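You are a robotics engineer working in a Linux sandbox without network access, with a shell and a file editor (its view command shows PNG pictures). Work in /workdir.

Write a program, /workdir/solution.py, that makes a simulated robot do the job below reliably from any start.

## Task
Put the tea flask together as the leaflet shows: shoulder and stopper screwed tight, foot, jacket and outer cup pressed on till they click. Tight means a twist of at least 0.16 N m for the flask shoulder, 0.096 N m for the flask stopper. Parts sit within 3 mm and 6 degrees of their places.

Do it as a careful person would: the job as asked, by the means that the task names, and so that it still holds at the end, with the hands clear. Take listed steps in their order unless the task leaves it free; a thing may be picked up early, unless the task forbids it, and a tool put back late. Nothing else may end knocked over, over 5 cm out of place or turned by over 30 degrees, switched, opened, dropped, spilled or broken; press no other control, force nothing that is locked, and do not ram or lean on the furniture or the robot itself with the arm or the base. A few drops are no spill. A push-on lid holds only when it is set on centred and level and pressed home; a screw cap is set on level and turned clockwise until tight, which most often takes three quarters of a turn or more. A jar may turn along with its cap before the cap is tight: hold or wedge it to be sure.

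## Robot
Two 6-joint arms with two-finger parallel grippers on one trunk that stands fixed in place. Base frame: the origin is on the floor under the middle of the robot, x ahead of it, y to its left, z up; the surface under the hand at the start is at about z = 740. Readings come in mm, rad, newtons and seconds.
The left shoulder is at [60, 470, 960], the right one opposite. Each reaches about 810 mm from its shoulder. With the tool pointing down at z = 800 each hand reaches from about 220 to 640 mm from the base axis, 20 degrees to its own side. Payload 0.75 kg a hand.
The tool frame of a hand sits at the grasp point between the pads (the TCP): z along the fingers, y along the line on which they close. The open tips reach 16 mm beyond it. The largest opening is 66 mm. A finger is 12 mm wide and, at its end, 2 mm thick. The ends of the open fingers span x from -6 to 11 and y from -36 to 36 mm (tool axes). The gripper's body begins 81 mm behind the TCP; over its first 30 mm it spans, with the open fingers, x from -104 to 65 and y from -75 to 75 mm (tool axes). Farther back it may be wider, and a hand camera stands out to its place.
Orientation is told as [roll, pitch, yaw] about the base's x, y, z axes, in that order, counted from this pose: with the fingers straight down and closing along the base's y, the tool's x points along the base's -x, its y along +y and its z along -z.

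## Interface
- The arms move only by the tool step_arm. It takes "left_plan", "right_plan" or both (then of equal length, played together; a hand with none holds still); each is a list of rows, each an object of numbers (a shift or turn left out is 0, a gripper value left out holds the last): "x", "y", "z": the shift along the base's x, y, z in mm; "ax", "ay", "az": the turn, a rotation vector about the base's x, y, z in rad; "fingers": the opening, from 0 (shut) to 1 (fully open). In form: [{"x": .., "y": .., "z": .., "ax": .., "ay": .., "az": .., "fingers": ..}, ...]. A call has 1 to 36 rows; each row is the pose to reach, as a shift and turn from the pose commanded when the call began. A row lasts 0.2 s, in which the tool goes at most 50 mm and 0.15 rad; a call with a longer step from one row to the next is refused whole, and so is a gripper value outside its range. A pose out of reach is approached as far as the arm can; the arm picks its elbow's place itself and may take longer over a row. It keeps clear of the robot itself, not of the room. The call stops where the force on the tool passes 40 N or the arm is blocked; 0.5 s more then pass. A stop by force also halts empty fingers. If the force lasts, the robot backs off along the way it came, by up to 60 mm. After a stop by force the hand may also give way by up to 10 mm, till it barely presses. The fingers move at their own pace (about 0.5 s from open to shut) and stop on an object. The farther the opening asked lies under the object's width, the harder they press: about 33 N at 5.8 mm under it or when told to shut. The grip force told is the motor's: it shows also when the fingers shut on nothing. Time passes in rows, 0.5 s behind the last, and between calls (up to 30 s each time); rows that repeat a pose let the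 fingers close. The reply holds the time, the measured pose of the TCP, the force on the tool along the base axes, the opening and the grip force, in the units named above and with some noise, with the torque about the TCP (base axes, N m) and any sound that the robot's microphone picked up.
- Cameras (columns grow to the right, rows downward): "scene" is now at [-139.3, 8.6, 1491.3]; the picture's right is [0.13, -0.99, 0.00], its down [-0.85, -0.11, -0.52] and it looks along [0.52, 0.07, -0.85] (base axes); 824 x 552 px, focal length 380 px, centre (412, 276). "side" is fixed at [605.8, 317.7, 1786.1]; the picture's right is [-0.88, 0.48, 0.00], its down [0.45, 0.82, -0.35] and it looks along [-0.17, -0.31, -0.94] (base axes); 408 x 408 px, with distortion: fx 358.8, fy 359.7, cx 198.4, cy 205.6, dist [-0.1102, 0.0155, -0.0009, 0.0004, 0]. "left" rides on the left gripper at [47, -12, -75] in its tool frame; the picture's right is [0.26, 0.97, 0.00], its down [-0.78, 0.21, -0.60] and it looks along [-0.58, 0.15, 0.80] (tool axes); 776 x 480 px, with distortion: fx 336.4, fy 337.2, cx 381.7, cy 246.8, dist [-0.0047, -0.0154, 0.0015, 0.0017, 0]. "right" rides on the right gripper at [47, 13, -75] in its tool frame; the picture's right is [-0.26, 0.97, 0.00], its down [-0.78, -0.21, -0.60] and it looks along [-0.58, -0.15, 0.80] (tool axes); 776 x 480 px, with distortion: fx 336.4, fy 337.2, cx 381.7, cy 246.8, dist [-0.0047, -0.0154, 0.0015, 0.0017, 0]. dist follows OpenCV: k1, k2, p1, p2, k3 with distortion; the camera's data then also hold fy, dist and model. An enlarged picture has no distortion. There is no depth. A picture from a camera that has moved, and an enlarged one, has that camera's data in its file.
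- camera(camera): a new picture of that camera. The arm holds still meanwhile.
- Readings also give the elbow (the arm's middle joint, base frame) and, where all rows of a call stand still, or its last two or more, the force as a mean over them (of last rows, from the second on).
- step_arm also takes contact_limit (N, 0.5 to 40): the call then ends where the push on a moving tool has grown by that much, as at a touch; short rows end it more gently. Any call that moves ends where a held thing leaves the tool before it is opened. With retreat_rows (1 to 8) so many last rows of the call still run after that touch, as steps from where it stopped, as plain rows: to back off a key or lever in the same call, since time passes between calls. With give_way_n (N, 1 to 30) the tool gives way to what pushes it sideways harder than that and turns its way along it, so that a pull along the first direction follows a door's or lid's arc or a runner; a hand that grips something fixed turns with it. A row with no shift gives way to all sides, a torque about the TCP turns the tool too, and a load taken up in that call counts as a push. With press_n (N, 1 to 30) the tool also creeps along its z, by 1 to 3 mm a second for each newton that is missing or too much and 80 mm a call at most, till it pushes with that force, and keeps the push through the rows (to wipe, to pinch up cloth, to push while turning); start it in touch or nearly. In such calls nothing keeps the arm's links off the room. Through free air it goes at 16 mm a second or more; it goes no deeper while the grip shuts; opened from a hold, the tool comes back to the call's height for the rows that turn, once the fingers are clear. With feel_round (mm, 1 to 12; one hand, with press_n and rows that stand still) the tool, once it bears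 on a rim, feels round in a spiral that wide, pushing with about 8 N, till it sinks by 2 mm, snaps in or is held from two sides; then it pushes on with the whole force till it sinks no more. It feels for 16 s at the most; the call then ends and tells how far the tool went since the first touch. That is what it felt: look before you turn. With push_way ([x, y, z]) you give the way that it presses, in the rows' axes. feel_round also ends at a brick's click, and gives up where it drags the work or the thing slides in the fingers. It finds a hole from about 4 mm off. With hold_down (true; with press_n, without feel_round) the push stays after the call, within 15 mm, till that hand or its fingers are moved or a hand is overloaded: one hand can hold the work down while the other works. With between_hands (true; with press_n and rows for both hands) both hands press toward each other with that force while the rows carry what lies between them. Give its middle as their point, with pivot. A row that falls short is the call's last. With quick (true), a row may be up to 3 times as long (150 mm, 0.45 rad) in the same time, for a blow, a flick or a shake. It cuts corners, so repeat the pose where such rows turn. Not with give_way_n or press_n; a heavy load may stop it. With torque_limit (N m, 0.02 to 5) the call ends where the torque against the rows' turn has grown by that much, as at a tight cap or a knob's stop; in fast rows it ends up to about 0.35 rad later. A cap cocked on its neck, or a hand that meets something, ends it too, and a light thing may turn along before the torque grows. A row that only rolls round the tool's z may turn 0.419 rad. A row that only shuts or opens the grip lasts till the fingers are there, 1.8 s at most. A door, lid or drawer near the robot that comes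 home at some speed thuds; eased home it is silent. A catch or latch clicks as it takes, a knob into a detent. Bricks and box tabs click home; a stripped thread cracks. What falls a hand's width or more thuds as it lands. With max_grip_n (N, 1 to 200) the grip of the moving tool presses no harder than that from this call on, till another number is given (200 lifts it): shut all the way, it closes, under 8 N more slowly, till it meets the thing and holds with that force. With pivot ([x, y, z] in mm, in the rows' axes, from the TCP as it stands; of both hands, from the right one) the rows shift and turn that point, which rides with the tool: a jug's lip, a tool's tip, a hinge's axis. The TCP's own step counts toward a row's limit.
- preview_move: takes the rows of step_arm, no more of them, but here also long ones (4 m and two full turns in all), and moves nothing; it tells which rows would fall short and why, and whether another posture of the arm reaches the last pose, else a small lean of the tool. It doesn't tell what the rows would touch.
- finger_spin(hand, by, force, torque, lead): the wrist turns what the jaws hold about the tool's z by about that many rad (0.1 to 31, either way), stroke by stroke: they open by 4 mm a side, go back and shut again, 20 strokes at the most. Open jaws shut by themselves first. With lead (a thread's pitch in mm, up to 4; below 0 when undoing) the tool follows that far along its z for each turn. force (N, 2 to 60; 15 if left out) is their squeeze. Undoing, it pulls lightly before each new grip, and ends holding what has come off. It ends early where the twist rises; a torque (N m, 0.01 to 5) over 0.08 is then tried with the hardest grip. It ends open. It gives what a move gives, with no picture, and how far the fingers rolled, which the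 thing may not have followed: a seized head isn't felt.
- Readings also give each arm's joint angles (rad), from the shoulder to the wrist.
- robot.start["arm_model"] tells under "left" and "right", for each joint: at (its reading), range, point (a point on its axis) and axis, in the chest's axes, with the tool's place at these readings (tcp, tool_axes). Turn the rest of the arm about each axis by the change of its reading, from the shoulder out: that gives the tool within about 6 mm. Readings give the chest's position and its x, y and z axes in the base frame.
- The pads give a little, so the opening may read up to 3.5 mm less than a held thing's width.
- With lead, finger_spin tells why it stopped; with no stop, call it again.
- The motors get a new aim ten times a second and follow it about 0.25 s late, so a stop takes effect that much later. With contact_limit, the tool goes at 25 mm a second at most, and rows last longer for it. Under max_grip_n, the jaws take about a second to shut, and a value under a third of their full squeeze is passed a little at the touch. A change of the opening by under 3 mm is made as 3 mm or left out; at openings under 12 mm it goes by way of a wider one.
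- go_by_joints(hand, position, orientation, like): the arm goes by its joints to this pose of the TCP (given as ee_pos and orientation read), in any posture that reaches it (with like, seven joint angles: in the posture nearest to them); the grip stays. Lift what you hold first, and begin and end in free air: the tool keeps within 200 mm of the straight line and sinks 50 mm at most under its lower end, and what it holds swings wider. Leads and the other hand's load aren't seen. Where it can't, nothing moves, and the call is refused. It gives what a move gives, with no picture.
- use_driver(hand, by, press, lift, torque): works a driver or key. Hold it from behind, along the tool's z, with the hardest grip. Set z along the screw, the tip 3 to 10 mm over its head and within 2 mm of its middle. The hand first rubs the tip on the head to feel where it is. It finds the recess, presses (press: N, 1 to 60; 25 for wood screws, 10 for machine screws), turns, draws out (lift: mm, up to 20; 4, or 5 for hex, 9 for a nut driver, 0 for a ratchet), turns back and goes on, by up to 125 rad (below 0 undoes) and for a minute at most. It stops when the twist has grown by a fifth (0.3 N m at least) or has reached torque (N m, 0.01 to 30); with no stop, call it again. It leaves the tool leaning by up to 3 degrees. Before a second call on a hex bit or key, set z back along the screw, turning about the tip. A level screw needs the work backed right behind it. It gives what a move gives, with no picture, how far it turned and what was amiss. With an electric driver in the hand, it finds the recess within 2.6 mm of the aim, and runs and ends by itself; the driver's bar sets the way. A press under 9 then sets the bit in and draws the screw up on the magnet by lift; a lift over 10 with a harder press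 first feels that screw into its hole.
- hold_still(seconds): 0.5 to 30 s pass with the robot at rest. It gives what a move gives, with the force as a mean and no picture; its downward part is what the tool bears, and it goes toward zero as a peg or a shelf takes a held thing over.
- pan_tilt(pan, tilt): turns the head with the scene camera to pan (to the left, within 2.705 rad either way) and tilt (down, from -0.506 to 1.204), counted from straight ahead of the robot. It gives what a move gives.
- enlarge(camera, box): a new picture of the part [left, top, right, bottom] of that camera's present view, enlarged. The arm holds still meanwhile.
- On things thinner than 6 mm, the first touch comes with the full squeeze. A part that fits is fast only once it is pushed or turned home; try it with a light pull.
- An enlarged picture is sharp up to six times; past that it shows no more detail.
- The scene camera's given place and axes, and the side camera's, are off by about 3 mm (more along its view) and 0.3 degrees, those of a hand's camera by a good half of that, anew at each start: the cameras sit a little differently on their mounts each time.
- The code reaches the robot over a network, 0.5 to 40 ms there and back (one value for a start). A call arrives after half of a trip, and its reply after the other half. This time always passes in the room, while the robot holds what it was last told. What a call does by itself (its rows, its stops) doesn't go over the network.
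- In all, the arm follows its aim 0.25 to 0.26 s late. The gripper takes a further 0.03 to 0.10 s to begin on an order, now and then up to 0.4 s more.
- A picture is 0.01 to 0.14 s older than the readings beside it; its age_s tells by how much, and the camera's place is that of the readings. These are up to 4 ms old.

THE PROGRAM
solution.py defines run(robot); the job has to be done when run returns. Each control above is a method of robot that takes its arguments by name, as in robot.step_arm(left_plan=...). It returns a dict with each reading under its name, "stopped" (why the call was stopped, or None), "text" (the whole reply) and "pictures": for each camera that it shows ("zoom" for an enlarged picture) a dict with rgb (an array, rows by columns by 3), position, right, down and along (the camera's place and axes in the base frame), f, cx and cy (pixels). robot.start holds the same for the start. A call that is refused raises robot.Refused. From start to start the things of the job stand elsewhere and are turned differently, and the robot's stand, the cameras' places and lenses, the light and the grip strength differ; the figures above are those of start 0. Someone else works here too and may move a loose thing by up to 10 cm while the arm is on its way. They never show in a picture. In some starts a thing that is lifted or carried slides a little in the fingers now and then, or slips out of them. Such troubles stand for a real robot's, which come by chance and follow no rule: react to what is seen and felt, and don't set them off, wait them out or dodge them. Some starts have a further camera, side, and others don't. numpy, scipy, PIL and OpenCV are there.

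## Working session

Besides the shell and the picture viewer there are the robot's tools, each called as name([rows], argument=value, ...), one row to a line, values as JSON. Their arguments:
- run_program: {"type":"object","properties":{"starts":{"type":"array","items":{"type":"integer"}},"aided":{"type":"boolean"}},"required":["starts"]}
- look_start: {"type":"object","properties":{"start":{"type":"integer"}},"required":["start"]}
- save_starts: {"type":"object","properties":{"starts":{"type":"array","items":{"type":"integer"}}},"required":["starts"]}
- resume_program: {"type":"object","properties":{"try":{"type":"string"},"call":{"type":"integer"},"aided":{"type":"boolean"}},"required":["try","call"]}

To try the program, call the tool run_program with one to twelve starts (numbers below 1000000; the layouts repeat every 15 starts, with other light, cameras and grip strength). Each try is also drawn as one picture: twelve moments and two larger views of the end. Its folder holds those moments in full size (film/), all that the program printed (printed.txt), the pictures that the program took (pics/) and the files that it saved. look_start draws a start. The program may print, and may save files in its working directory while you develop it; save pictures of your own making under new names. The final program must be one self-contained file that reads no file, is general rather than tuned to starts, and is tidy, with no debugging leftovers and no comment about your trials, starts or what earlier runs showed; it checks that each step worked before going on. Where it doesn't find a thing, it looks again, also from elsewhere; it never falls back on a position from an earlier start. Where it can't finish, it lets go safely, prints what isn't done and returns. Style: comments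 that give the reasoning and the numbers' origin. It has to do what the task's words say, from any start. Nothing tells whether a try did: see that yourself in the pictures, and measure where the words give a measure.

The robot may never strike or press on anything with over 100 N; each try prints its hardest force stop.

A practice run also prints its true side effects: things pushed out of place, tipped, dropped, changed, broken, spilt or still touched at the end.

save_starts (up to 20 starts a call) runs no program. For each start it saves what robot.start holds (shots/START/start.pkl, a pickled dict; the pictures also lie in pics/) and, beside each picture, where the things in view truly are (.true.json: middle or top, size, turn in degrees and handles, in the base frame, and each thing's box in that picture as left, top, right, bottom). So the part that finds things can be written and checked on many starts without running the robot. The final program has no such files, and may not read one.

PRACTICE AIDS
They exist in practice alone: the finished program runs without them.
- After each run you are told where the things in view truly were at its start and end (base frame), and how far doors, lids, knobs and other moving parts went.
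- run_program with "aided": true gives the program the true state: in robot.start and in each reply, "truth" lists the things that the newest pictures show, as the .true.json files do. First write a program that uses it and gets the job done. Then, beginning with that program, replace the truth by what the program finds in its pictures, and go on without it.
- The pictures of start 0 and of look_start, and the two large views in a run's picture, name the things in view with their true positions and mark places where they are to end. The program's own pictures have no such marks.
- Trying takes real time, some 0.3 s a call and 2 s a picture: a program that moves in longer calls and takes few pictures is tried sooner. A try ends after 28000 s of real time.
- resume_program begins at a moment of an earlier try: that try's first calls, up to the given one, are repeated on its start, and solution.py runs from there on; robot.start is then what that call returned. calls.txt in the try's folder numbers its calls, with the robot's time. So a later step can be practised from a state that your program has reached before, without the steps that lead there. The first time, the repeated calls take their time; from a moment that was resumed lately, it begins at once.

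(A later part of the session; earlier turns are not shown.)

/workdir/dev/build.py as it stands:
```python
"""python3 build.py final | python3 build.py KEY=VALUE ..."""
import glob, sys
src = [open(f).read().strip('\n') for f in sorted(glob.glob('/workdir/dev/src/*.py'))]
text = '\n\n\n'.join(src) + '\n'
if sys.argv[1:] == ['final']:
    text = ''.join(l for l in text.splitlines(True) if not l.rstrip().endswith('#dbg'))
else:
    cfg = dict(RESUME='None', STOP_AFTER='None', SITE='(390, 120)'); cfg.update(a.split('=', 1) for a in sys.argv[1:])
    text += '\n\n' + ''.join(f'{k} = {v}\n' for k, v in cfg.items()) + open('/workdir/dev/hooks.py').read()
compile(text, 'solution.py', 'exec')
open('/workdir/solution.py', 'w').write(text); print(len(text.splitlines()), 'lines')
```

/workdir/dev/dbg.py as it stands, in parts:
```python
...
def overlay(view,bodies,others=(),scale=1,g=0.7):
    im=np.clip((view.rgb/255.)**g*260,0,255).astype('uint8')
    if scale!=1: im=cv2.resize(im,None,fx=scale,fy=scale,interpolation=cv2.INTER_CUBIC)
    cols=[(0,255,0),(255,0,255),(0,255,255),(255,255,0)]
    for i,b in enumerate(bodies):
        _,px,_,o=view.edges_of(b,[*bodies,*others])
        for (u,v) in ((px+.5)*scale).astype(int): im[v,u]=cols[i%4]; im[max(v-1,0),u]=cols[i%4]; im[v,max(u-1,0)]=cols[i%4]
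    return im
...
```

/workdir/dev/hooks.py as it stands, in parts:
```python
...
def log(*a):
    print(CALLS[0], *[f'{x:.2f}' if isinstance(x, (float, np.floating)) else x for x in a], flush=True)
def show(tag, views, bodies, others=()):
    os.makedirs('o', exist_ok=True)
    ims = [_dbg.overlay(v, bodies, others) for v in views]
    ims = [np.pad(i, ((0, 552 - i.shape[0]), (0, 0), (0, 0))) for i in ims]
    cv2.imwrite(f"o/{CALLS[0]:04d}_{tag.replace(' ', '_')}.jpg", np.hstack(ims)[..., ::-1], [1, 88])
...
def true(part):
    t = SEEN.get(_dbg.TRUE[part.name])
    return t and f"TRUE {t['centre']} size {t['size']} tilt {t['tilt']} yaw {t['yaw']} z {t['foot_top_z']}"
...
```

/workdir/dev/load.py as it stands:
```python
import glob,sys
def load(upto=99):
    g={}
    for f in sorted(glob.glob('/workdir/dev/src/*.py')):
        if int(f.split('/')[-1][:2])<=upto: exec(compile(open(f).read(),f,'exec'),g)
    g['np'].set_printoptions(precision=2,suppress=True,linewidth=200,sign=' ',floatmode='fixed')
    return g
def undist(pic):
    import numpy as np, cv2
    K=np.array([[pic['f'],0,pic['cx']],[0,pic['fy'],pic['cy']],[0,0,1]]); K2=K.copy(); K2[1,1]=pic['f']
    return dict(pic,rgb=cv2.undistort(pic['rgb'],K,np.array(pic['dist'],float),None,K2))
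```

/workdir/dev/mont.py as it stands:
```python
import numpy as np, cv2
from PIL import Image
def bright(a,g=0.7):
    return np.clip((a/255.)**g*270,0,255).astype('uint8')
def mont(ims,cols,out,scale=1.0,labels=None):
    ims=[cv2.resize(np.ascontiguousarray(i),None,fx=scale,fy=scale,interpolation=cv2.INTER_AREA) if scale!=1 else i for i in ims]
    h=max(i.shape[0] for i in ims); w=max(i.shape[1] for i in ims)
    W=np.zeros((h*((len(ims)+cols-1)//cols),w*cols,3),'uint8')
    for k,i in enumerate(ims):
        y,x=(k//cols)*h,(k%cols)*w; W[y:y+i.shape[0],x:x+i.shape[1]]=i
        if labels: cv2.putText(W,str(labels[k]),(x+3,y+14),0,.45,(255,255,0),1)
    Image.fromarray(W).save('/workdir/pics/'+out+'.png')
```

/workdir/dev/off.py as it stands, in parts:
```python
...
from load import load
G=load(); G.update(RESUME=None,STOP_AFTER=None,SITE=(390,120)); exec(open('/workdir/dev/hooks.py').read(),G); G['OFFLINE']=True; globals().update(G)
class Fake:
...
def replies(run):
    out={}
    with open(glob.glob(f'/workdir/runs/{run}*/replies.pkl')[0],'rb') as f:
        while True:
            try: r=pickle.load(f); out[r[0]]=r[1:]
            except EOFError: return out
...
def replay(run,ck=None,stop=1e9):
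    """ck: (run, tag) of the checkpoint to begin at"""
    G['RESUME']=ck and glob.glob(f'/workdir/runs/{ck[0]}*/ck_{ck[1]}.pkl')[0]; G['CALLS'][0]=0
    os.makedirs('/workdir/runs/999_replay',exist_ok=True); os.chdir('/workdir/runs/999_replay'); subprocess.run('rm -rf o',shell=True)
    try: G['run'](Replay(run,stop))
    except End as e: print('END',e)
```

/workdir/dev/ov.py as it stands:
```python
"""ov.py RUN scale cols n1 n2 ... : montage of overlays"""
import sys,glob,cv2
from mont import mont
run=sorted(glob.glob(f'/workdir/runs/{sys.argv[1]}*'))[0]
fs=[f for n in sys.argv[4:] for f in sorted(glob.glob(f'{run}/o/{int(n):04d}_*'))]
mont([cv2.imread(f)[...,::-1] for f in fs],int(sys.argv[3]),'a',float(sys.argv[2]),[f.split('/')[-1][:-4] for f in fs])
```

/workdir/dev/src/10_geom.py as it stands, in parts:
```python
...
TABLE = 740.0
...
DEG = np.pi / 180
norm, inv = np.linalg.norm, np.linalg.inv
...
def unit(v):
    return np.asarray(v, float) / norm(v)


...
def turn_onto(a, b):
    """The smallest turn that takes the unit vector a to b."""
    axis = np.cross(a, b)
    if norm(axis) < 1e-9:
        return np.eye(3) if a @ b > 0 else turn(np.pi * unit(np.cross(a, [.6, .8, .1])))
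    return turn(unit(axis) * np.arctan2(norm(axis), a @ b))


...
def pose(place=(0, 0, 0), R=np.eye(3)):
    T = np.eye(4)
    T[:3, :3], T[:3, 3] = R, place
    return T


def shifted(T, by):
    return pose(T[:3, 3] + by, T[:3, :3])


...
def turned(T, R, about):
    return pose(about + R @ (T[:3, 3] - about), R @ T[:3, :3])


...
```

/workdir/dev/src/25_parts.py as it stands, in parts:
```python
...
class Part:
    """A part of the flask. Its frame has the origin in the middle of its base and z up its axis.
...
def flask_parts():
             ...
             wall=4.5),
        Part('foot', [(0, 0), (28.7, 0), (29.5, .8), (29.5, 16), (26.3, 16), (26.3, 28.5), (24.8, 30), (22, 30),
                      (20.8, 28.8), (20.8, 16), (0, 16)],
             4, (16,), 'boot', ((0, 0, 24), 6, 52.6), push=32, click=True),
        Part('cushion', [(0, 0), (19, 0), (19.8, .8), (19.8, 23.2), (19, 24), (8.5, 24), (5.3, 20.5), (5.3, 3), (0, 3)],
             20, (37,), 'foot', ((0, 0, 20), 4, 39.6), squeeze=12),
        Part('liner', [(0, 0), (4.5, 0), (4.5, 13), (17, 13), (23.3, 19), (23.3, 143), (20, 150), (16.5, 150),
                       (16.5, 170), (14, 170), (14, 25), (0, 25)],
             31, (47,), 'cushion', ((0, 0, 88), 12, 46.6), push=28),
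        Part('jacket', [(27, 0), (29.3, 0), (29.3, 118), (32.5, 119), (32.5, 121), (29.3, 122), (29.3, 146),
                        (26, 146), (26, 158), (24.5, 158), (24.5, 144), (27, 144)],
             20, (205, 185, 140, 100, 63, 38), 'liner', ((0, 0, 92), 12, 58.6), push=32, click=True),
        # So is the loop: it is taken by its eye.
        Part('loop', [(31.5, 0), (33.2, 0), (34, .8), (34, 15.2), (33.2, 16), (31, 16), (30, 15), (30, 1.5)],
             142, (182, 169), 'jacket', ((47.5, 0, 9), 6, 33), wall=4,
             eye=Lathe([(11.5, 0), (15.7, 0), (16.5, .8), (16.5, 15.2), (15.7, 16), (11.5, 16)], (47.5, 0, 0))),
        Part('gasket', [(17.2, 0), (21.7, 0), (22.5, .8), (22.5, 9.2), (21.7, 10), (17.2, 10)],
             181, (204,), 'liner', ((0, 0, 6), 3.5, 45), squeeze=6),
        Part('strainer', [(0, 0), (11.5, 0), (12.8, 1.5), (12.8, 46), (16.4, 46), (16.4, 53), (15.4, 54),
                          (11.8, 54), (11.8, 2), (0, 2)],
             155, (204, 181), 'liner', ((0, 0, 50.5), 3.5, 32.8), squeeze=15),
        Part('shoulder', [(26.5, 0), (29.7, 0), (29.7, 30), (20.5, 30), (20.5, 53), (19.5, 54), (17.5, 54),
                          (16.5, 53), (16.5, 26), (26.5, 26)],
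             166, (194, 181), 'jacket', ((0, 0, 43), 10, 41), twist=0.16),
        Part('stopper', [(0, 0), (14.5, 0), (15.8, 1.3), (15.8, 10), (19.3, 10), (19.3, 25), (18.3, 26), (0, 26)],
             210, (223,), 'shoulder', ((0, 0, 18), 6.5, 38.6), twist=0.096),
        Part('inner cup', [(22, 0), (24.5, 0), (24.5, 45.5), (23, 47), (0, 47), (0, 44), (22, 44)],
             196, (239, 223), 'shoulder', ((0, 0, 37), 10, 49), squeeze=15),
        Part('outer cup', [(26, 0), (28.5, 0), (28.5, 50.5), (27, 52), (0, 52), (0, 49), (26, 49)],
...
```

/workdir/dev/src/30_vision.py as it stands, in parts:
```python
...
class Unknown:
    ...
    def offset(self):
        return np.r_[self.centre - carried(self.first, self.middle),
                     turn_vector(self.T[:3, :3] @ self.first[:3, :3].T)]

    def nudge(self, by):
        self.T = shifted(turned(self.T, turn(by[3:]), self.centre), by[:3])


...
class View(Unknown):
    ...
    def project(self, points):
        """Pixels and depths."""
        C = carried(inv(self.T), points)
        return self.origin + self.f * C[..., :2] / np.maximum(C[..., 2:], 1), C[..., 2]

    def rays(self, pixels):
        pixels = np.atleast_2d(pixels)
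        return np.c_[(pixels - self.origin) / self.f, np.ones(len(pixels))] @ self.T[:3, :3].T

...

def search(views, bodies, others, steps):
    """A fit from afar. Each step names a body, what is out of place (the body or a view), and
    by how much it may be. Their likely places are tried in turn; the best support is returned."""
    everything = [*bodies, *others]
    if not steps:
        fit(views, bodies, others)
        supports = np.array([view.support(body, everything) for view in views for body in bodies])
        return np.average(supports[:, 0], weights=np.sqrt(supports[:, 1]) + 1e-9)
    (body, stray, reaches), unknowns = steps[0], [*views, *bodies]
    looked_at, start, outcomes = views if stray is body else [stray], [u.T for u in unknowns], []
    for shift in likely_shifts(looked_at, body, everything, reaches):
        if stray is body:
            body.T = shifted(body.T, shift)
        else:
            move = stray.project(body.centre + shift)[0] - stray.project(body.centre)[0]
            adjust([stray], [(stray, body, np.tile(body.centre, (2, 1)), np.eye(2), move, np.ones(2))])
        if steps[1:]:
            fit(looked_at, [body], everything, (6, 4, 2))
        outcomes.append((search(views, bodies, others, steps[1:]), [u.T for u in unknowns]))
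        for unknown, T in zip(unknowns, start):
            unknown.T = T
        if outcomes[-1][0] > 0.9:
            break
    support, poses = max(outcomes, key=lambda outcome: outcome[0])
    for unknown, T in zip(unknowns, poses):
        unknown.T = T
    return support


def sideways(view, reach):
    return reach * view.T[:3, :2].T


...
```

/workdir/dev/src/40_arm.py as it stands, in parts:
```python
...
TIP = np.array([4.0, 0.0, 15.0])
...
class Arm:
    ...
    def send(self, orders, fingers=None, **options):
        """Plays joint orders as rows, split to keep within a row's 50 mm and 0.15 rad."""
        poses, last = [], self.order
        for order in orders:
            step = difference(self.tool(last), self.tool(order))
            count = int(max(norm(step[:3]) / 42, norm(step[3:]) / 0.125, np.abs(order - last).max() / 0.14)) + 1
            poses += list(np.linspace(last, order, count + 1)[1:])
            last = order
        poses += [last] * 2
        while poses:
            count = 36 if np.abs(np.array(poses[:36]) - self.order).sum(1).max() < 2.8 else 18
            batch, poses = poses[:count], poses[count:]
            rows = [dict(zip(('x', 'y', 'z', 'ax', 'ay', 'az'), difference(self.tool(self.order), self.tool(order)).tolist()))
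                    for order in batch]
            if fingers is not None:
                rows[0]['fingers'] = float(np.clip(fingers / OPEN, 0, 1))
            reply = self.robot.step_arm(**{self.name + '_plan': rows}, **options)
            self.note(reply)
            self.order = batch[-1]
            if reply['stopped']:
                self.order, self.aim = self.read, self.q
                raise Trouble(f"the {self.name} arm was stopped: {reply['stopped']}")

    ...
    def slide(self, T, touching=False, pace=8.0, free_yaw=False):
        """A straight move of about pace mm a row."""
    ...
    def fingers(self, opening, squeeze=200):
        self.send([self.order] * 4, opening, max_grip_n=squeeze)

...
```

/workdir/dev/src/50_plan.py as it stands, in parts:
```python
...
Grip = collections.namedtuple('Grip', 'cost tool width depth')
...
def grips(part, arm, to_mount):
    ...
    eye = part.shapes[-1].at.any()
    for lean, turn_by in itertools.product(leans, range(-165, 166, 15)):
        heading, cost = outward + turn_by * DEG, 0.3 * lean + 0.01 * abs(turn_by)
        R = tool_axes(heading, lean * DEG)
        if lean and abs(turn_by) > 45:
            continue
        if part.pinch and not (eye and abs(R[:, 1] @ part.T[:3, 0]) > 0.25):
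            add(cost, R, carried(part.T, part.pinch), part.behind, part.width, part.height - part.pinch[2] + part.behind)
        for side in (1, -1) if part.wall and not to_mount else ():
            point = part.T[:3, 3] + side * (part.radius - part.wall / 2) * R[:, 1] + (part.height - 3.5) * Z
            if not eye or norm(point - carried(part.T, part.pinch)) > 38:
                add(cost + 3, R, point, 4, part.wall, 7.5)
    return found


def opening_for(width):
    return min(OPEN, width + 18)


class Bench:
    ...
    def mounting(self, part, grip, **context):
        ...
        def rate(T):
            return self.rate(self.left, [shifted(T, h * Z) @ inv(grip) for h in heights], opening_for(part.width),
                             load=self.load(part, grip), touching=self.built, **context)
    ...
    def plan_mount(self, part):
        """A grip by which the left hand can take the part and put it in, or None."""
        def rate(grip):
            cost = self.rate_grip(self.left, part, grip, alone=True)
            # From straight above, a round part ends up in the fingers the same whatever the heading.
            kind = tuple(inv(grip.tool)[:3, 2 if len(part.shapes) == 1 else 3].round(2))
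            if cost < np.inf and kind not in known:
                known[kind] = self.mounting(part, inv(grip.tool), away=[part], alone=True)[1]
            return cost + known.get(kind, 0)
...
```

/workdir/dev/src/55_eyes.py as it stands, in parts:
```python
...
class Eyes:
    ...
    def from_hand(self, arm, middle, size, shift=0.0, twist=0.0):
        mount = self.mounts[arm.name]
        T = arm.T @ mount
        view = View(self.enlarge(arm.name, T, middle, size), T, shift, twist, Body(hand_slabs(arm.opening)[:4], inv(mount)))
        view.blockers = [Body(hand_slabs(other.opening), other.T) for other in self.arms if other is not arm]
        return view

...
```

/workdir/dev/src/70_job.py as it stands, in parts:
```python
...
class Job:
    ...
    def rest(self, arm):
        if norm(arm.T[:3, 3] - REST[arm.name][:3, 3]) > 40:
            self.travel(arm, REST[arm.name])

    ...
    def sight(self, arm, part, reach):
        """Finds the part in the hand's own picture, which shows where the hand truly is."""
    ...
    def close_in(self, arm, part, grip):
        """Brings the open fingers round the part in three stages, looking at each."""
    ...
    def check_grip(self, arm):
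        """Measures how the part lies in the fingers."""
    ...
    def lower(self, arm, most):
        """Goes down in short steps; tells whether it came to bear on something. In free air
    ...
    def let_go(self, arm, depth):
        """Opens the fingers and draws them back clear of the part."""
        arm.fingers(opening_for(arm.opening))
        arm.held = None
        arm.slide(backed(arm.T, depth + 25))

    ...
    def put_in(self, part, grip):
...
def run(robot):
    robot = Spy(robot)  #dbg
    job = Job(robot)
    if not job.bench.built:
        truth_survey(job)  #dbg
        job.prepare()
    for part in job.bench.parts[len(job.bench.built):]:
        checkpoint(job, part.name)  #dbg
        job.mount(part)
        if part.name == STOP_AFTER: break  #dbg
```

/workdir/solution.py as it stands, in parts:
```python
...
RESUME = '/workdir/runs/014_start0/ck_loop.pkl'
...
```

View /workdir/pics/a.png

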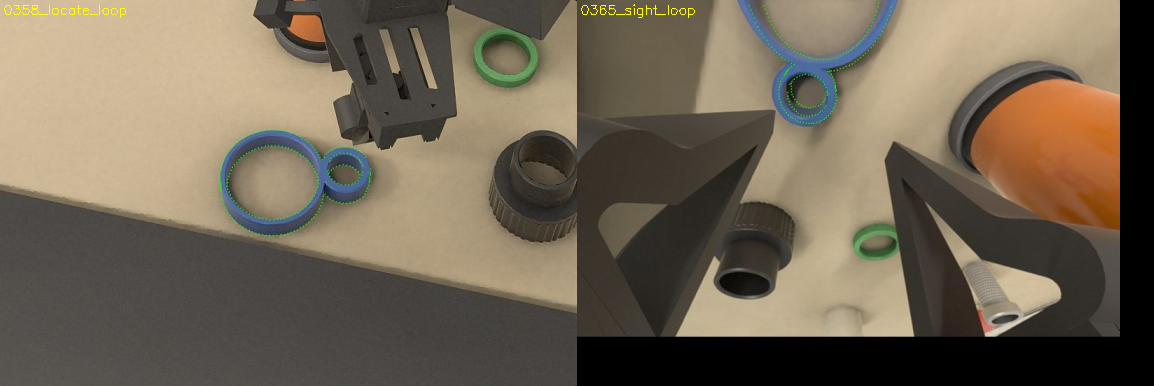

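```bash
cd /workdir/dev && cat > t2.py <<'E'
from off import *
import copy
cases=[]
orig=G['search']
def spy(views,bodies,others,steps):
    if steps: cases.append((G['CALLS'][0],copy.deepcopy((views,bodies,others,steps))))
    G['search']=orig
    try: return orig(views,bodies,others,steps)
    finally: G['search']=spy
G['search']=spy
try: replay('015',('014','loop'))
except Trouble as e: print(e)
G['search']=orig
rng=np.random.default_rng(0)
n,(views,bodies,others,steps)=cases[-1]
v,b=views[0],bodies[0]
t=time.time(); s=search(views,bodies,others,steps); print(s,time.time()-t)
for k in range(10):
    T=v.T; pixel=v.project(b.centre)[0]
    v.nudge(0.6*v.spread*rng.normal(size=6))
    v.T=turned(v.T,turn_onto(unit(v.rays(pixel)[0]),unit(b.centre-v.centre)),v.centre)
    t=time.time(); s2=search(views,bodies,others,[]); print(k,s2,v.offset()[:3],v.offset()[3:]/DEG,time.time()-t)
    if s2>s: s=s2
    else: v.T=T
cv2.imwrite('/workdir/pics/a.png',_dbg.overlay(v,bodies,others)[...,::-1])
E
python3 t2.py | tail -14
```

```text
358 locate loop [  6.20  12.62] 0.98
365 sight left loop [ 11.20   3.36   6.67] [ 2.20 -0.29  0.44] support 0.55
the loop is not where it was
0.5458234455939973 0.09474873542785645
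0 0.5755621940494674 [13.21 -1.01  0.24] [ 3.38 -0.03  0.69] 0.024796485900878906
1 0.9616764243707886 [ 9.76  3.63 -8.03] [ 0.83 -2.23 -0.00] 0.02556777000427246
2 0.9635746878243326 [ 9.85  3.65 -8.06] [ 0.82 -2.20  0.00] 0.02565741539001465
3 0.9614655362816472 [ 9.73  3.65 -8.04] [ 0.82 -2.25  0.01] 0.025539875030517578
4 0.9616156986003466 [ 9.80  3.68 -8.04] [ 0.81 -2.22  0.00] 0.026489734649658203
5 0.9615938085491899 [ 9.61  3.62 -8.03] [ 0.84 -2.30  0.02] 0.02812647819519043
6 0.9622577266208229 [ 9.84  3.64 -8.02] [ 0.83 -2.20 -0.01] 0.0291292667388916
7 0.9638174822751295 [ 9.93  3.72 -8.00] [ 0.80 -2.16 -0.00] 0.029001951217651367
8 0.9611036356929085 [ 9.78  3.57 -8.01] [ 0.85 -2.23 -0.00] 0.02912139892578125
9 0.962044994506992 [ 9.81  3.62 -8.02] [ 0.84 -2.21 -0.01] 0.02908015251159668Traceback (most recent call last):
  File "/workdir/dev/t2.py", line 25, in <module>
    cv2.imwrite('/workdir/pics/a.png',_dbg.overlay(v,bodies,others)[...,::-1])
                                      ^^^^
NameError: name '_dbg' is not defined
```

View /workdir/pics/a.png

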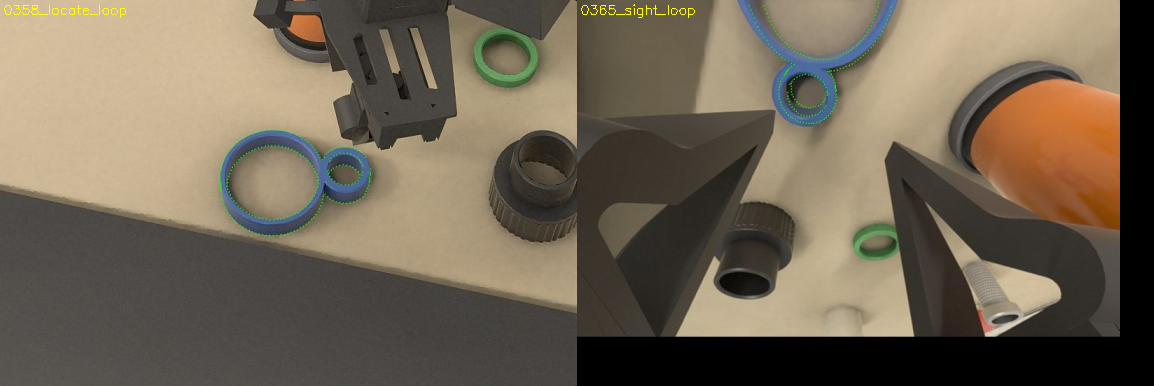

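```bash
cd /workdir/dev && cat > ed.py <<'E'
def sub(f,a,b,n=1):
    f='/workdir/dev/'+f; s=open(f).read(); assert s.count(a)>=1,(f,a); open(f,'w').write(s.replace(a,b,n))
E
python3 - <<'E'
from ed import sub
sub('src/30_vision.py','''def search(views, bodies, others, steps):
    """A fit from afar. Each step names a body, what is out of place (the body or a view), and
    by how much it may be. Their likely places are tried in turn; the best support is returned."""''','''def try_places(views, bodies, others, steps):
    """Fits from each likely place of the steps in turn, and keeps the best support."""''')
sub('src/30_vision.py','outcomes.append((search(views','outcomes.append((try_places(views')
sub('src/30_vision.py','''def sideways(view, reach):''','''def search(views, bodies, others, steps):
    """A fit from afar; gives its support. Each step names a body, what is out of place (the body
    or a view), and by how much it may be. Thin parts have edges side by side, and a fit may
    settle on the wrong ones, so a doubtful fit is shaken and made again."""
    support, dice = try_places(views, bodies, others, steps), np.random.default_rng(0)
    for _ in range(8):
        if not 0.35 < support < 0.88:
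            break
        best = [(unknown, unknown.T) for unknown in [*views, *bodies]]
        for body, stray, _ in steps:
            if stray is body:
                body.nudge(0.3 * body.spread * dice.normal(size=6))
            else:
                pixel = stray.project(body.centre)[0]
                stray.nudge(0.6 * stray.spread * dice.normal(size=6))
                back = turn_onto(unit(stray.rays(pixel)[0]), unit(body.centre - stray.centre))
                stray.T = turned(stray.T, back, stray.centre)
        shaken = try_places(views, bodies, others, [])
        if shaken > support + 0.02:
            support = shaken
        else:
            for unknown, T in best:
                unknown.T = T
    return support


def sideways(view, reach):''')
sub('off.py','globals().update(G)','globals().update(G); import dbg')
E
python3 build.py STOP_AFTER="'outer cup'" RESUME="'/workdir/runs/014_start0/ck_loop.pkl'"
```

```text
1529 lines
```

resume_program(try="014_start0", call=326, aided=true)

```text
start 0: the program crashed; ended at 638 s after 96 calls; force stops 0; side effects: tf gasket is still touched; picture: runs/016_start0/film.png
truly, at the start (base frame, mm): flask boot middle [537.0, 70.0, 746.0], turned 22.0 degrees; liner cushion middle [631.0, 151.0, 752.0], turned -52.0 degrees; steel liner middle [375.0, 269.0, 764.0], turned -146.0 degrees; carry loop middle [457.0, -291.0, 748.0], turned 63.0 degrees; neck gasket middle [393.0, -18.0, 745.0], turned 147.0 degrees; tea strainer middle [522.0, -10.0, 767.0], turned -5.0 degrees; inner cup middle [449.0, -174.0, 764.0], turned 50.0 degrees; flask foot middle [537.0, 203.0, 755.0], turned -169.0 degrees; flask jacket middle [277.0, 268.0, 772.0], turned 101.0 degrees; flask shoulder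 middle [291.0, -50.0, 767.0], turned 9.0 degrees; flask stopper middle [609.0, -89.0, 753.0], turned -34.0 degrees; outer cup middle [377.0, 471.0, 766.0], turned -74.0 degrees; liner block middle [610.0, 290.0, 752.0], turned -90.0 degrees
truly, at the end (base frame, mm): flask boot middle [396.0, 116.0, 746.0], turned 17.0 degrees; steel liner middle [396.0, 115.0, 855.0], turned 62.0 degrees; carry loop middle [407.0, 127.0, 890.0], turned 44.0 degrees; neck gasket middle [393.0, -19.0, 745.0], turned 146.0 degrees; tea strainer middle [522.0, -10.0, 767.0], turned -5.0 degrees; inner cup middle [449.0, -174.0, 764.0], turned 50.0 degrees; flask foot middle [396.0, 116.0, 759.0], turned -110.0 degrees; flask jacket middle [396.0, 116.0, 839.0], turned 133.0 degrees; flask shoulder middle [291.0, -50.0, 767.0], turned 9.0 degrees; flask stopper middle [609.0, -89.0, 753.0], turned -34.0 degrees; outer cup middle [377.0, 471.0, 766.0], turned -74.0 degrees; liner block middle [610.0, 290.0, 752.0], turned -90.0 degrees; flask leaflet middle [793.0, -64.0, 873.0], turned -91.0 degrees
.94 -1.18  2.84]
391   lower 6.50 [0.16 0.19 0.42] [ 0.84 -1.31  2.90]
392   lower 9.00 [-0.05  0.30  1.13] [ 0.99 -1.26  2.70]
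393   lower 11.50 [0.22 0.18 0.94] [ 0.93 -1.52  2.46]
394   lower 14.00 [0.37 0.10 0.66] [ 0.99 -1.20  2.58]
395   lower 16.50 [0.05 0.41 0.37] [ 1.24 -0.81  2.58]
396   lower 19.00 [-0.35  0.50  0.39] [ 1.12 -1.12  2.48]
397   lower 21.50 [-0.60  0.73  0.09] [ 0.92 -1.23  2.61]
398   lower 24.00 [-0.41  0.61  0.70] [ 0.88 -1.31  2.50]
399   lower 26.50 [-0.46  0.63  0.13] [ 1.29 -0.97  2.72]
400   lower 29.00 [-0.07  0.31  2.20] [ 0.95 -0.40  4.89]
401   lower 31.50 [0.59 0.80 4.27] [-1.98  1.87  6.63]
404 inspect loop flask [ 0.51 -0.07] host [-0.25  0.03] loose [ 0.14 -0.28  0.48] [-0.53  0.32  0.22] cam [-0.54 -0.20  0.38] [-0.01 -0.11  0.06] [  0.86 210.00   0.94 136.00   0.85 236.00   0.93 144.00]
404 landed loop 1.10 TRUE [408.0, 127.0, 890.0] size [98.0, 68.0, 16.0] tilt 1 yaw 44.0 z [881.0, 899.0]
408 inspect loop flask [-1.10 -0.12] host [-0.00  0.10] loose [-0.98 -1.28  0.09] [ 0.48 -0.59  0.11] cam [-0.26 -0.28  0.88] [-0.01  0.10 -0.02] [  0.83 210.00   0.97 143.00   0.87 237.00   0.96 204.00]
408 seated loop [2.63 0.84 0.30] 0.15 TRUE [407.0, 127.0, 890.0] size [98.0, 68.0, 16.0] tilt 0 yaw 44.0 z [882.0, 898.0]
408 ==== checkpoint gasket sim 599.1 real 151 cpu 16
415 sight left gasket [-1.60  0.43 -2.44] [ 1.12 -0.37 -0.10] support 0.98
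415   miss 42.50 [-0.66 -3.70  3.90] 1.39
415   miss 13.50 [ -0.66  -3.70 -25.10] 1.39
417 sight left gasket [ 0.51  0.77 -0.07] [-0.15 -0.23 -0.05] support 0.98
417   miss 13.50 [-0.97 -1.50  2.74] 0.14
419 sight left gasket [-0.33  0.18  0.01] [-0.20 -0.04 -0.03] support 0.98
419   miss 13.50 [-0.36 -0.64  0.20] 0.16
419   miss 0 [ -0.36  -0.64 -13.30] 0.16
421 sight left gasket [ 0.16  0.43 -0.10] [ 0.04 -0.08 -0.04] support 0.97
421   miss 0 [-0.13 -1.23 -0.11] 0.54
422 gripped gasket 27.70 45
Traceback (most recent call last):
  File "solution.py", line 1461, in run
    job.mount(part)
    ~~~~~~~~~^^^^^^
  File "solution.py", line 1439, in mount
    self.take(self.left, part, grip)
    ~~~~~~~~~^^^^^^^^^^^^^^^^^^^^^^^
  File "solution.py", line 1197, in take
    raise Trouble(f'the fingers missed the {part.name}')
<run_path>.Trouble: the fingers missed the gasket
```

```bash
cd /workdir/dev && ls ../runs/016_start0/film | tail -4; python3 - <<'E'
from PIL import Image
im=Image.open('/workdir/runs/016_start0/film.png'); print(im.size); im.crop((0,600,1280,1000)).save('/workdir/pics/a.png')
E
grep -E "inspect|line " ../runs/016_start0/printed.txt | cut -c1-230 | head -12
```

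```text
08_589s.png
09_622s.png
10_622s.png
11_638s.png
(1280, 1000)
382 inspect loop flask [-1.36  0.17] host [0.32 0.14] loose [-2.66 -0.00  3.40] [-0.14 -0.17 -0.77] cam [11.08  4.94  7.15] [2.96 0.10 1.34] [  0.89 169.00   0.88 191.00   0.86 229.00   0.98 258.00]
382   line 197 [-3.44  0.18  4.43] 0.78 [ 1.02 -0.97  2.65]
382   line 182 [-3.44  0.18 19.43] 0.78 [ 1.02 -0.97  2.65]
385 inspect loop flask [-0.79 -0.43] host [-0.06  0.11] loose [ 0.49  0.30 -0.49] [-0.05 -0.14  0.20] cam [ 0.37  1.26 -0.97] [0.25 0.29 0.09] [  0.92 151.00   0.92 227.00   0.88 206.00   0.98 232.00]
385   line 182 [ 0.28  0.17 -1.46] 0.24 [ 0.97 -0.96  2.57]
385   line 169 [ 0.29  0.16 11.54] 0.24 [ 0.97 -0.96  2.57]
388 inspect loop flask [0.00 0.02] host [-0.18  0.05] loose [0.12 0.25 0.22] [0.16 0.03 0.11] cam [0.02 0.19 0.34] [ 0.02  0.15 -0.04] [  0.94 170.00   0.98 165.00   0.87 247.00   0.98 217.00]
388   line 169 [0.03 0.05 0.51] 0.11 [ 0.89 -1.14  2.46]
404 inspect loop flask [ 0.51 -0.07] host [-0.25  0.03] loose [ 0.14 -0.28  0.48] [-0.53  0.32  0.22] cam [-0.54 -0.20  0.38] [-0.01 -0.11  0.06] [  0.86 210.00   0.94 136.00   0.85 236.00   0.93 144.00]
408 inspect loop flask [-1.10 -0.12] host [-0.00  0.10] loose [-0.98 -1.28  0.09] [ 0.48 -0.59  0.11] cam [-0.26 -0.28  0.88] [-0.01  0.10 -0.02] [  0.83 210.00   0.97 143.00   0.87 237.00   0.96 204.00]
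  File "<frozen runpy>", line 203, in _run_module_as_main
  File "<frozen runpy>", line 88, in _run_code
```

View /workdir/pics/a.png

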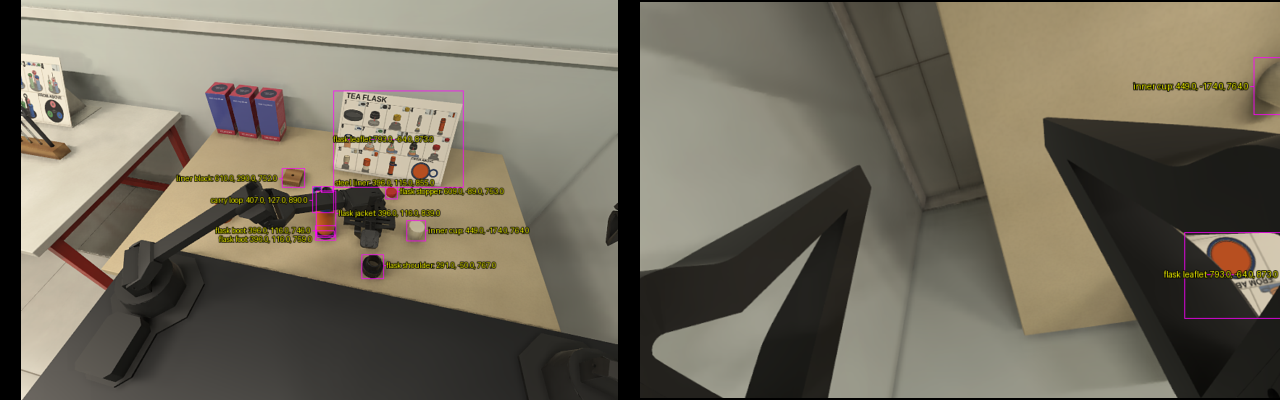

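View /workdir/pics/leaf.png

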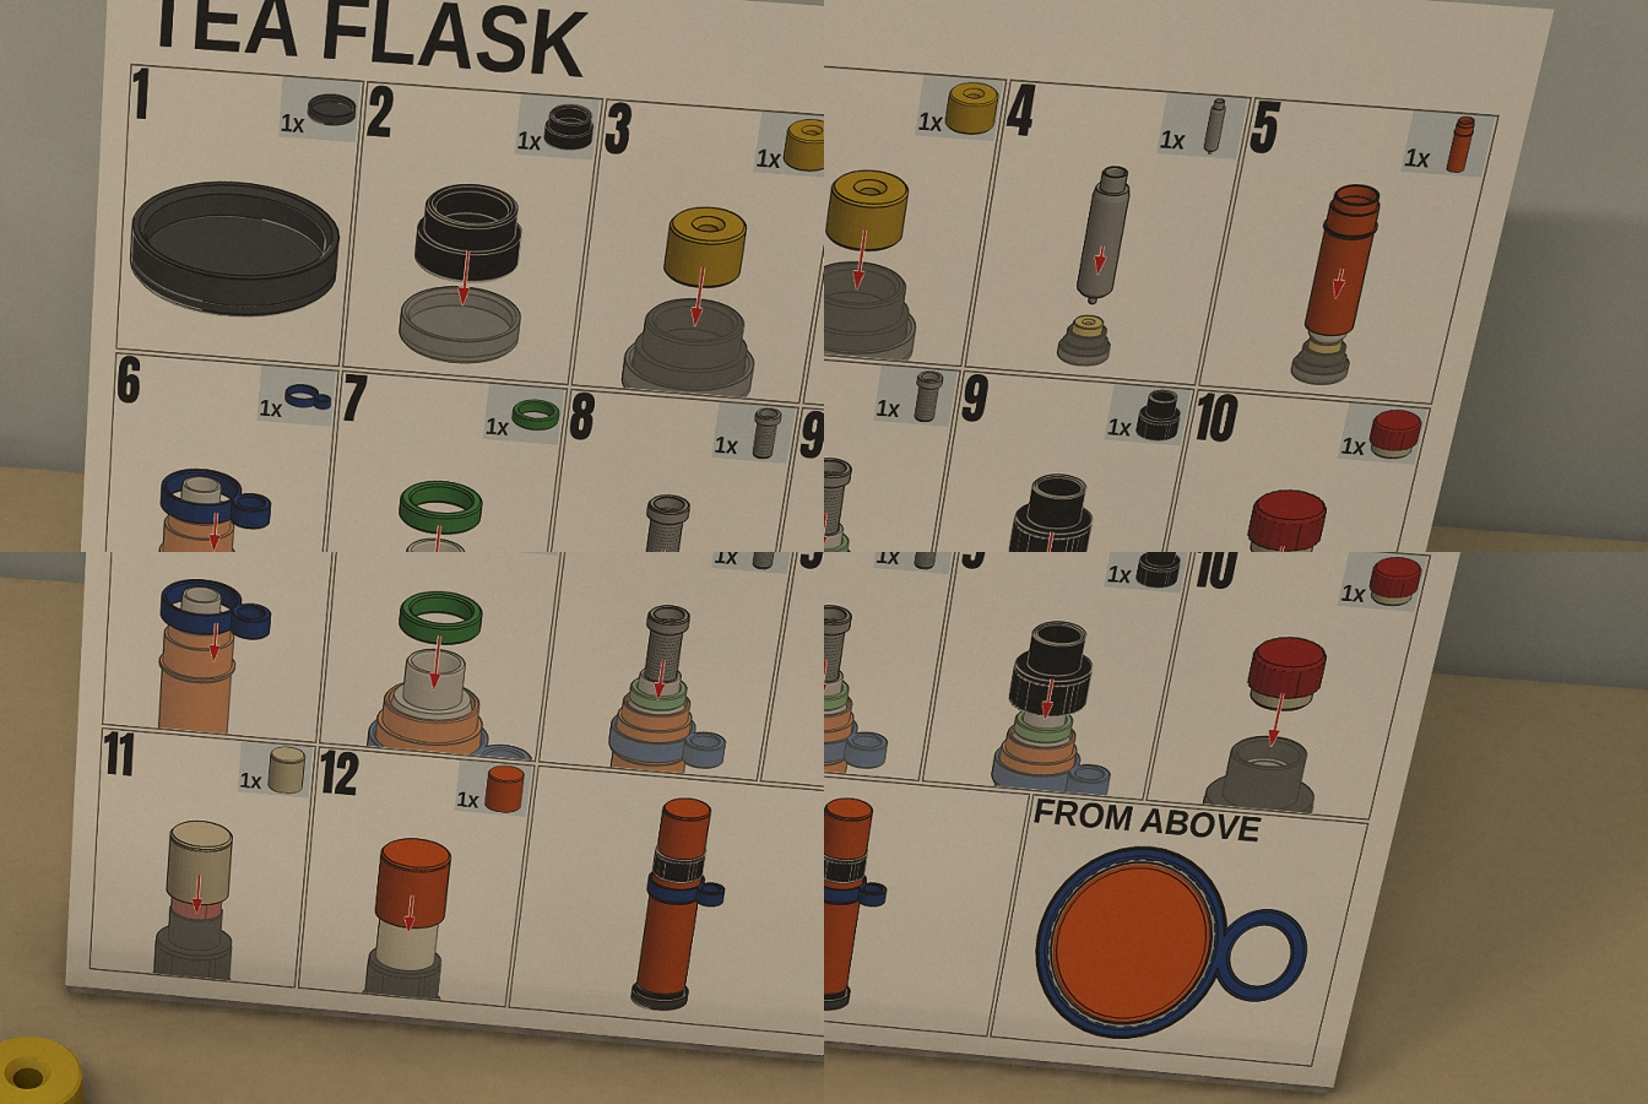

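```bash
cd /workdir/dev && python3 - <<'E'
from ed import sub
sub('build.py',"cfg = dict(RESUME='None',","cfg = dict(EXP='None', RESUME='None',")
sub('build.py',"open('/workdir/dev/hooks.py').read()","open('/workdir/dev/hooks.py').read() + (open('/workdir/dev/exp.py').read() if cfg['EXP'] != 'None' else '')")
sub('src/70_job.py',"    if not job.bench.built:\n        truth","    if EXP: return experiment(job)  #dbg\n    if not job.bench.built:\n        truth")
sub('off.py','G.update(RESUME=None,','G.update(EXP=None,RESUME=None,')
E
cat > exp.py <<'E'
def experiment(job):
    b, arm = job.bench, job.left
    part = b['gasket']
    grip = b.plan_mount(part)
    job.rest(job.right)
    job.close_in(arm, part, grip)
    def shot(tag):
        v = job.eyes.from_hand(arm, part.centre, 110); show(tag, [v], [part.body()])
        log(tag, arm.opening, true(part))
    for o in (50, 46.5, 43, 39.5):
        arm.fingers(o); shot(f'open {o}')
    arm.fingers(50); arm.fingers(43)
    arm.held, arm.grip = part, inv(arm.T) @ part.T
    arm.slide(shifted(arm.T, 30 * Z)); shot('lifted')
    arm.slide(shifted(arm.T, -20 * Z)); job.lower(arm, 20); job.let_go(arm, 8)
    part.T = pose([*part.T[:2, 3], TABLE])
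    job.sight(arm, part, 8)
    R = arm.T[:3, :3]
    point = part.T[:3, 3] + 19.85 * R[:, 1] + 7.5 * Z
    T = pose(point - R @ (TIP - 3 * Z), R)
    job.close_in(arm, part, Grip(0, inv(part.T) @ T, 5.3, 7))
    for f in (3, 10, 200):
        arm.fingers(0, f); shot(f'wall {f}')
    arm.held, arm.grip = part, inv(arm.T) @ part.T
    arm.slide(shifted(arm.T, 30 * Z)); shot('lifted')
E
python3 build.py EXP=1 RESUME="'/workdir/runs/016_start0/ck_gasket.pkl'"
```

```text
1556 lines
```

resume_program(try="016_start0", call=408, aided=true)

```text
start 0: the program crashed; ended at 656 s after 31 calls; force stops 0; side effects: none; picture: runs/017_start0/film.png
truly, at the start (base frame, mm): flask boot middle [537.0, 70.0, 746.0], turned 22.0 degrees; liner cushion middle [631.0, 151.0, 752.0], turned -52.0 degrees; steel liner middle [375.0, 269.0, 764.0], turned -146.0 degrees; carry loop middle [457.0, -291.0, 748.0], turned 63.0 degrees; neck gasket middle [393.0, -18.0, 745.0], turned 147.0 degrees; tea strainer middle [522.0, -10.0, 767.0], turned -5.0 degrees; inner cup middle [449.0, -174.0, 764.0], turned 50.0 degrees; flask foot middle [537.0, 203.0, 755.0], turned -169.0 degrees; flask jacket middle [277.0, 268.0, 772.0], turned 101.0 degrees; flask shoulder middle [291.0, -50.0, 767.0], turned 9.0 degrees; flask stopper middle [609.0, -89.0, 753.0], turned -34.0 degrees; outer cup middle [377.0, 471.0, 766.0], turned -74.0 degrees; liner block middle [610.0, 290.0, 752.0], turned -90.0 degrees
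truly, at the end (base frame, mm): flask boot middle [396.0, 110.0, 746.0], turned 25.0 degrees; steel liner middle [396.0, 110.0, 855.0], turned 71.0 degrees; carry loop middle [405.0, 121.0, 890.0], turned 53.0 degrees; neck gasket middle [394.0, -20.0, 745.0], turned 146.0 degrees; tea strainer middle [522.0, -10.0, 767.0], turned -5.0 degrees; inner cup middle [449.0, -174.0, 764.0], turned 50.0 degrees; flask foot middle [396.0, 110.0, 759.0], turned -102.0 degrees; flask jacket middle [396.0, 110.0, 839.0], turned 142.0 degrees; flask shoulder middle [291.0, -50.0, 767.0], turned 9.0 degrees; flask stopper middle [609.0, -89.0, 753.0], turned -34.0 degrees; outer cup middle [377.0, 471.0, 766.0], turned -74.0 degrees; liner block middle [610.0, 290.0, 752.0], turned -90.0 degrees; flask leaflet middle [793.0, -64.0, 873.0], turned -91.0 degrees
415 sight left gasket [-1.96  0.34 -2.02] [ 1.10 -0.56 -0.11] support 0.98
415   miss 42.50 [-0.60 -4.03  4.01] 1.52
415   miss 13.50 [ -0.60  -4.03 -24.99] 1.52
417 sight left gasket [ 0.66  0.76 -0.31] [-0.21 -0.13 -0.04] support 0.98
417   miss 13.50 [-0.97 -1.03  1.85] 0.34
417   miss 0 [ -0.97  -1.03 -11.65] 0.34
419 sight left gasket [ 0.05  0.36 -0.42] [-0.14 -0.02 -0.03] support 0.97
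419   miss 0 [ 0.50 -0.11 -0.11] 0.33
421 open 50 50.50 TRUE [393.0, -18.0, 745.0] size [45.0, 45.0, 10.0] tilt 0 yaw 147.0 z [740.0, 750.0]
423 open 46.5 46.50 TRUE [393.0, -19.0, 745.0] size [45.0, 45.0, 10.0] tilt 0 yaw 147.0 z [740.0, 750.0]
425 open 43 41.60 TRUE [393.0, -19.0, 745.0] size [45.0, 45.0, 10.0] tilt 0 yaw 147.0 z [740.0, 750.0]
427 open 39.5 38.90 TRUE [393.0, -19.0, 745.0] size [45.0, 45.0, 10.0] tilt 0 yaw 147.0 z [740.0, 750.0]
431 lifted 42.90 TRUE [393.0, -20.0, 746.0] size [45.0, 45.0, 10.0] tilt 3 yaw 146.0 z [740.0, 753.0]
433   lower 1.50 [ 0.34 -0.82  1.48] [ 2.48 -5.08  7.25]
434   lower 4.00 [ 0.35 -0.85  3.97] [-2.61  2.18  8.12]
435   lower 6.50 [ 0.43 -0.93  6.47] [-3.96  5.34 11.42]
439 sight left gasket [-1.04  0.72  0.27] [-0.15  0.13 -0.11] support 0.98
Traceback (most recent call last):
  File "solution.py", line 1456, in run
    if EXP: return experiment(job)  #dbg
                   ~~~~~~~~~~^^^^^
  File "solution.py", line 1552, in experiment
    job.close_in(arm, part, Grip(0, inv(part.T) @ T, 5.3, 7))
    ~~~~~~~~~~~~^^^^^^^^^^^^^^^^^^^^^^^^^^^^^^^^^^^^^^^^^^^^^
  File "solution.py", line 1175, in close_in
    self.travel(arm, backed(part.T @ grip.tool, grip.depth + 35))
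    ~~~~~~~~~~~^^^^^^^^^^^^^^^^^^^^^^^^^^^^^^^^^^^^^^^^^^^^^^^^^^
  File "solution.py", line 1142, in travel
    raise Trouble(f'the {arm.name} arm cannot reach there')
<run_path>.Trouble: the left arm cannot reach there
```

```bash
cd /workdir/dev && cat > t3.py <<'E'
from off import *
import sys
R=replies(sys.argv[1]); last={}
for n,(name,kw,r) in R.items():
    for t in r.get('truth',[]):
        if t['name'] in sys.argv[2:] and last.get(t['name'])!=(t['centre'],t['yaw'],t['tilt']):
            last[t['name']]=(t['centre'],t['yaw'],t['tilt']); print(n,name,t['name'],last[t['name']])
    if name=='step_arm': print(n,'   ',r['left_ee_pos'],r['left_ft_force'],r['left_opening'],r['left_gripper_force'],r['left_elbow'])
E
python3 t3.py 017 'flask jacket' 'carry loop'; python3 ov.py 017 0.5 3 421 423 425 427 431 439
```

```text
409 step_arm carry loop ([405.0, 121.0, 890.0], 53.0, 0)
409 step_arm flask jacket ([396.0, 110.0, 839.0], 142.0, 0)
409     [433.4, 151.7, 940.7] [-0.5, -0.5, -4.5] 49.5 0.0 [208.1, 348.0, 1197.9]
410     [433.4, 151.7, 940.7] [-1.0, -0.2, -3.6] 49.5 0.1 [208.1, 348.0, 1197.9]
411     [389.0, 119.6, 1083.2] [-4.7, 5.9, -3.8] 49.5 0.1 [190.9, 334.2, 1200.0]
412     [399.0, 28.8, 955.9] [-7.2, 9.9, -2.7] 49.5 0.0 [217.0, 268.2, 1128.0]
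413     [386.9, -18.7, 799.4] [1.9, -2.1, 1.7] 49.5 0.1 [224.0, 229.0, 1054.0]
414     [386.6, -18.6, 799.1] [1.8, -2.7, 2.6] 63.4 0.1 [224.0, 229.0, 1054.0]
416     [385.9, -21.9, 772.7] [-0.5, 1.1, 1.6] 63.4 0.1 [225.2, 226.9, 1045.1]
418     [387.5, -22.8, 761.6] [-7.0, 9.5, 2.2] 63.4 0.1 [227.2, 226.1, 1037.1]
420     [387.8, -23.7, 760.2] [-5.5, 6.7, 1.8] 50.5 0.0 [227.8, 225.0, 1035.1]
422     [387.8, -23.7, 760.2] [-4.2, 6.9, 1.7] 46.5 0.1 [227.8, 225.0, 1035.1]
424     [387.8, -23.7, 760.2] [-4.9, 5.6, 1.5] 41.6 0.8 [227.8, 225.0, 1035.1]
426     [387.8, -23.7, 760.2] [-4.2, 6.2, 2.7] 38.9 0.6 [227.8, 225.0, 1035.1]
428     [387.8, -23.7, 760.2] [-4.4, 6.7, 1.2] 49.8 0.2 [227.8, 225.0, 1035.1]
429     [387.9, -23.7, 760.2] [-4.6, 5.7, 1.3] 43.2 0.4 [227.8, 225.0, 1035.1]
430     [388.7, -24.8, 790.6] [0.9, -1.9, -3.3] 42.9 0.1 [225.9, 228.1, 1046.0]
432     [387.4, -23.3, 768.7] [-0.8, 0.4, 3.1] 42.9 0.1 [228.1, 226.1, 1038.0]
433     [387.8, -24.2, 768.7] [2.9, -4.8, 7.6] 42.9 0.6 [228.1, 226.1, 1038.0]
434     [387.8, -24.2, 768.7] [-2.7, 2.2, 8.3] 42.9 0.6 [228.1, 226.1, 1038.0]
435     [387.9, -24.3, 768.7] [-4.1, 5.4, 11.4] 42.9 0.3 [228.1, 226.1, 1038.0]
436     [387.9, -24.5, 768.6] [5.9, -9.3, 13.5] 43.2 0.8 [228.1, 226.1, 1038.0]
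437     [387.9, -24.2, 768.9] [-3.9, 6.2, 0.1] 61.1 0.1 [227.9, 227.2, 1039.0]
438     [387.7, -22.9, 802.0] [-0.8, 1.2, -4.2] 61.1 0.1 [225.0, 229.8, 1052.7]
```

View /workdir/pics/a.png

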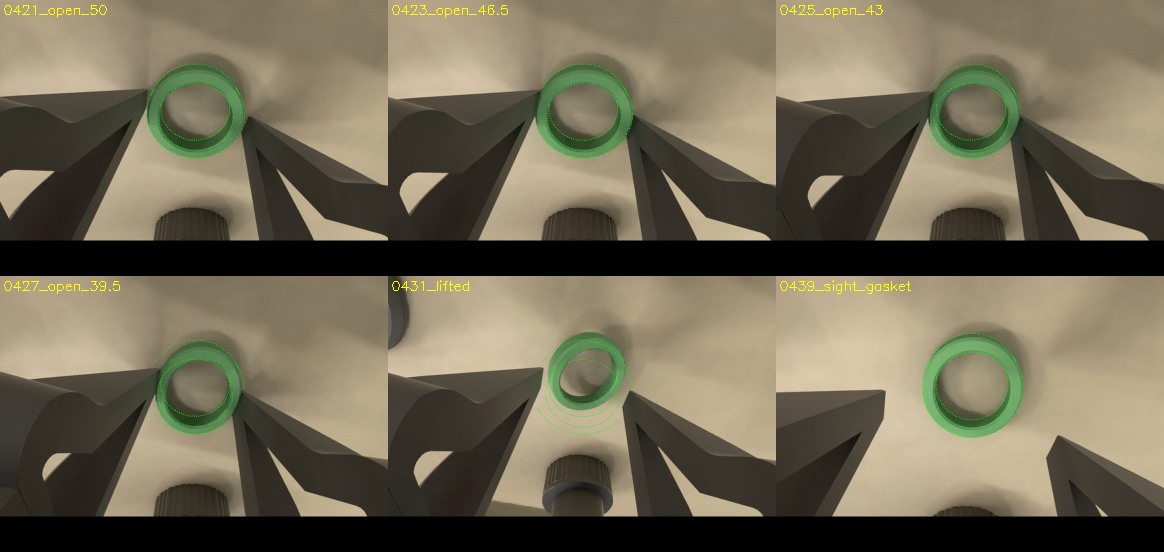

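```bash
cd /workdir/dev && python3 - <<'E'
from ed import sub
sub('src/25_parts.py',"""        Part('gasket', [(17.2, 0), (21.7, 0), (22.5, .8), (22.5, 9.2), (21.7, 10), (17.2, 10)],
             181, (204,), 'liner', ((0, 0, 6), 3.5, 45), squeeze=6),""","""        # Gripped from outside, the gasket would go oval.
        Part('gasket', [(17.2, 0), (21.7, 0), (22.5, .8), (22.5, 9.2), (21.7, 10), (17.2, 10)],
             180, (203,), 'liner', wall=5.3),""")
sub('src/25_parts.py',"31, (47,)","30, (47,)")
sub('src/25_parts.py',"155, (204, 181)","154, (203, 181)")
sub('src/50_plan.py',"if part.wall and not to_mount else ():","if part.wall and not (to_mount and part.pinch) else ():")
sub('src/50_plan.py',"kind = tuple(inv(grip.tool)[:3, 2 if len(part.shapes) == 1 else 3].round(2))","kind = tuple(inv(grip.tool)[:3, 2:].round(1).ravel())")
sub('src/50_plan.py',"""inv(grip.tool)), away""","""inv(grip.tool)), away""") if False else None
sub('src/50_plan.py',"for h in heights], opening_for(part.width),","for h in heights], opening_for(part.width or part.wall),")
E
cat > exp.py <<'E'
def experiment(job):
    b, arm = job.bench, job.left
    part = b['gasket']
    grip = b.plan_mount(part)
    job.rest(job.right)
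    job.close_in(arm, part, grip)
    def shot(tag):
        v = job.eyes.from_hand(arm, part.centre, 110); show(tag, [v], [part.body()])
        log(tag, arm.opening, true(part))
    for f in (3, 10, 200):
        arm.fingers(0, f); shot(f'wall {f}')
    arm.fingers(20); shot('open'); arm.fingers(0, 8)
    arm.held, arm.grip = part, inv(arm.T) @ part.T
    arm.slide(shifted(arm.T, 30 * Z)); shot('lifted')
    job.check_grip(arm)
    job.put_in(part, grip)
E
python3 build.py EXP=1 RESUME="'/workdir/runs/016_start0/ck_gasket.pkl'"
```

```text
1548 lines
```

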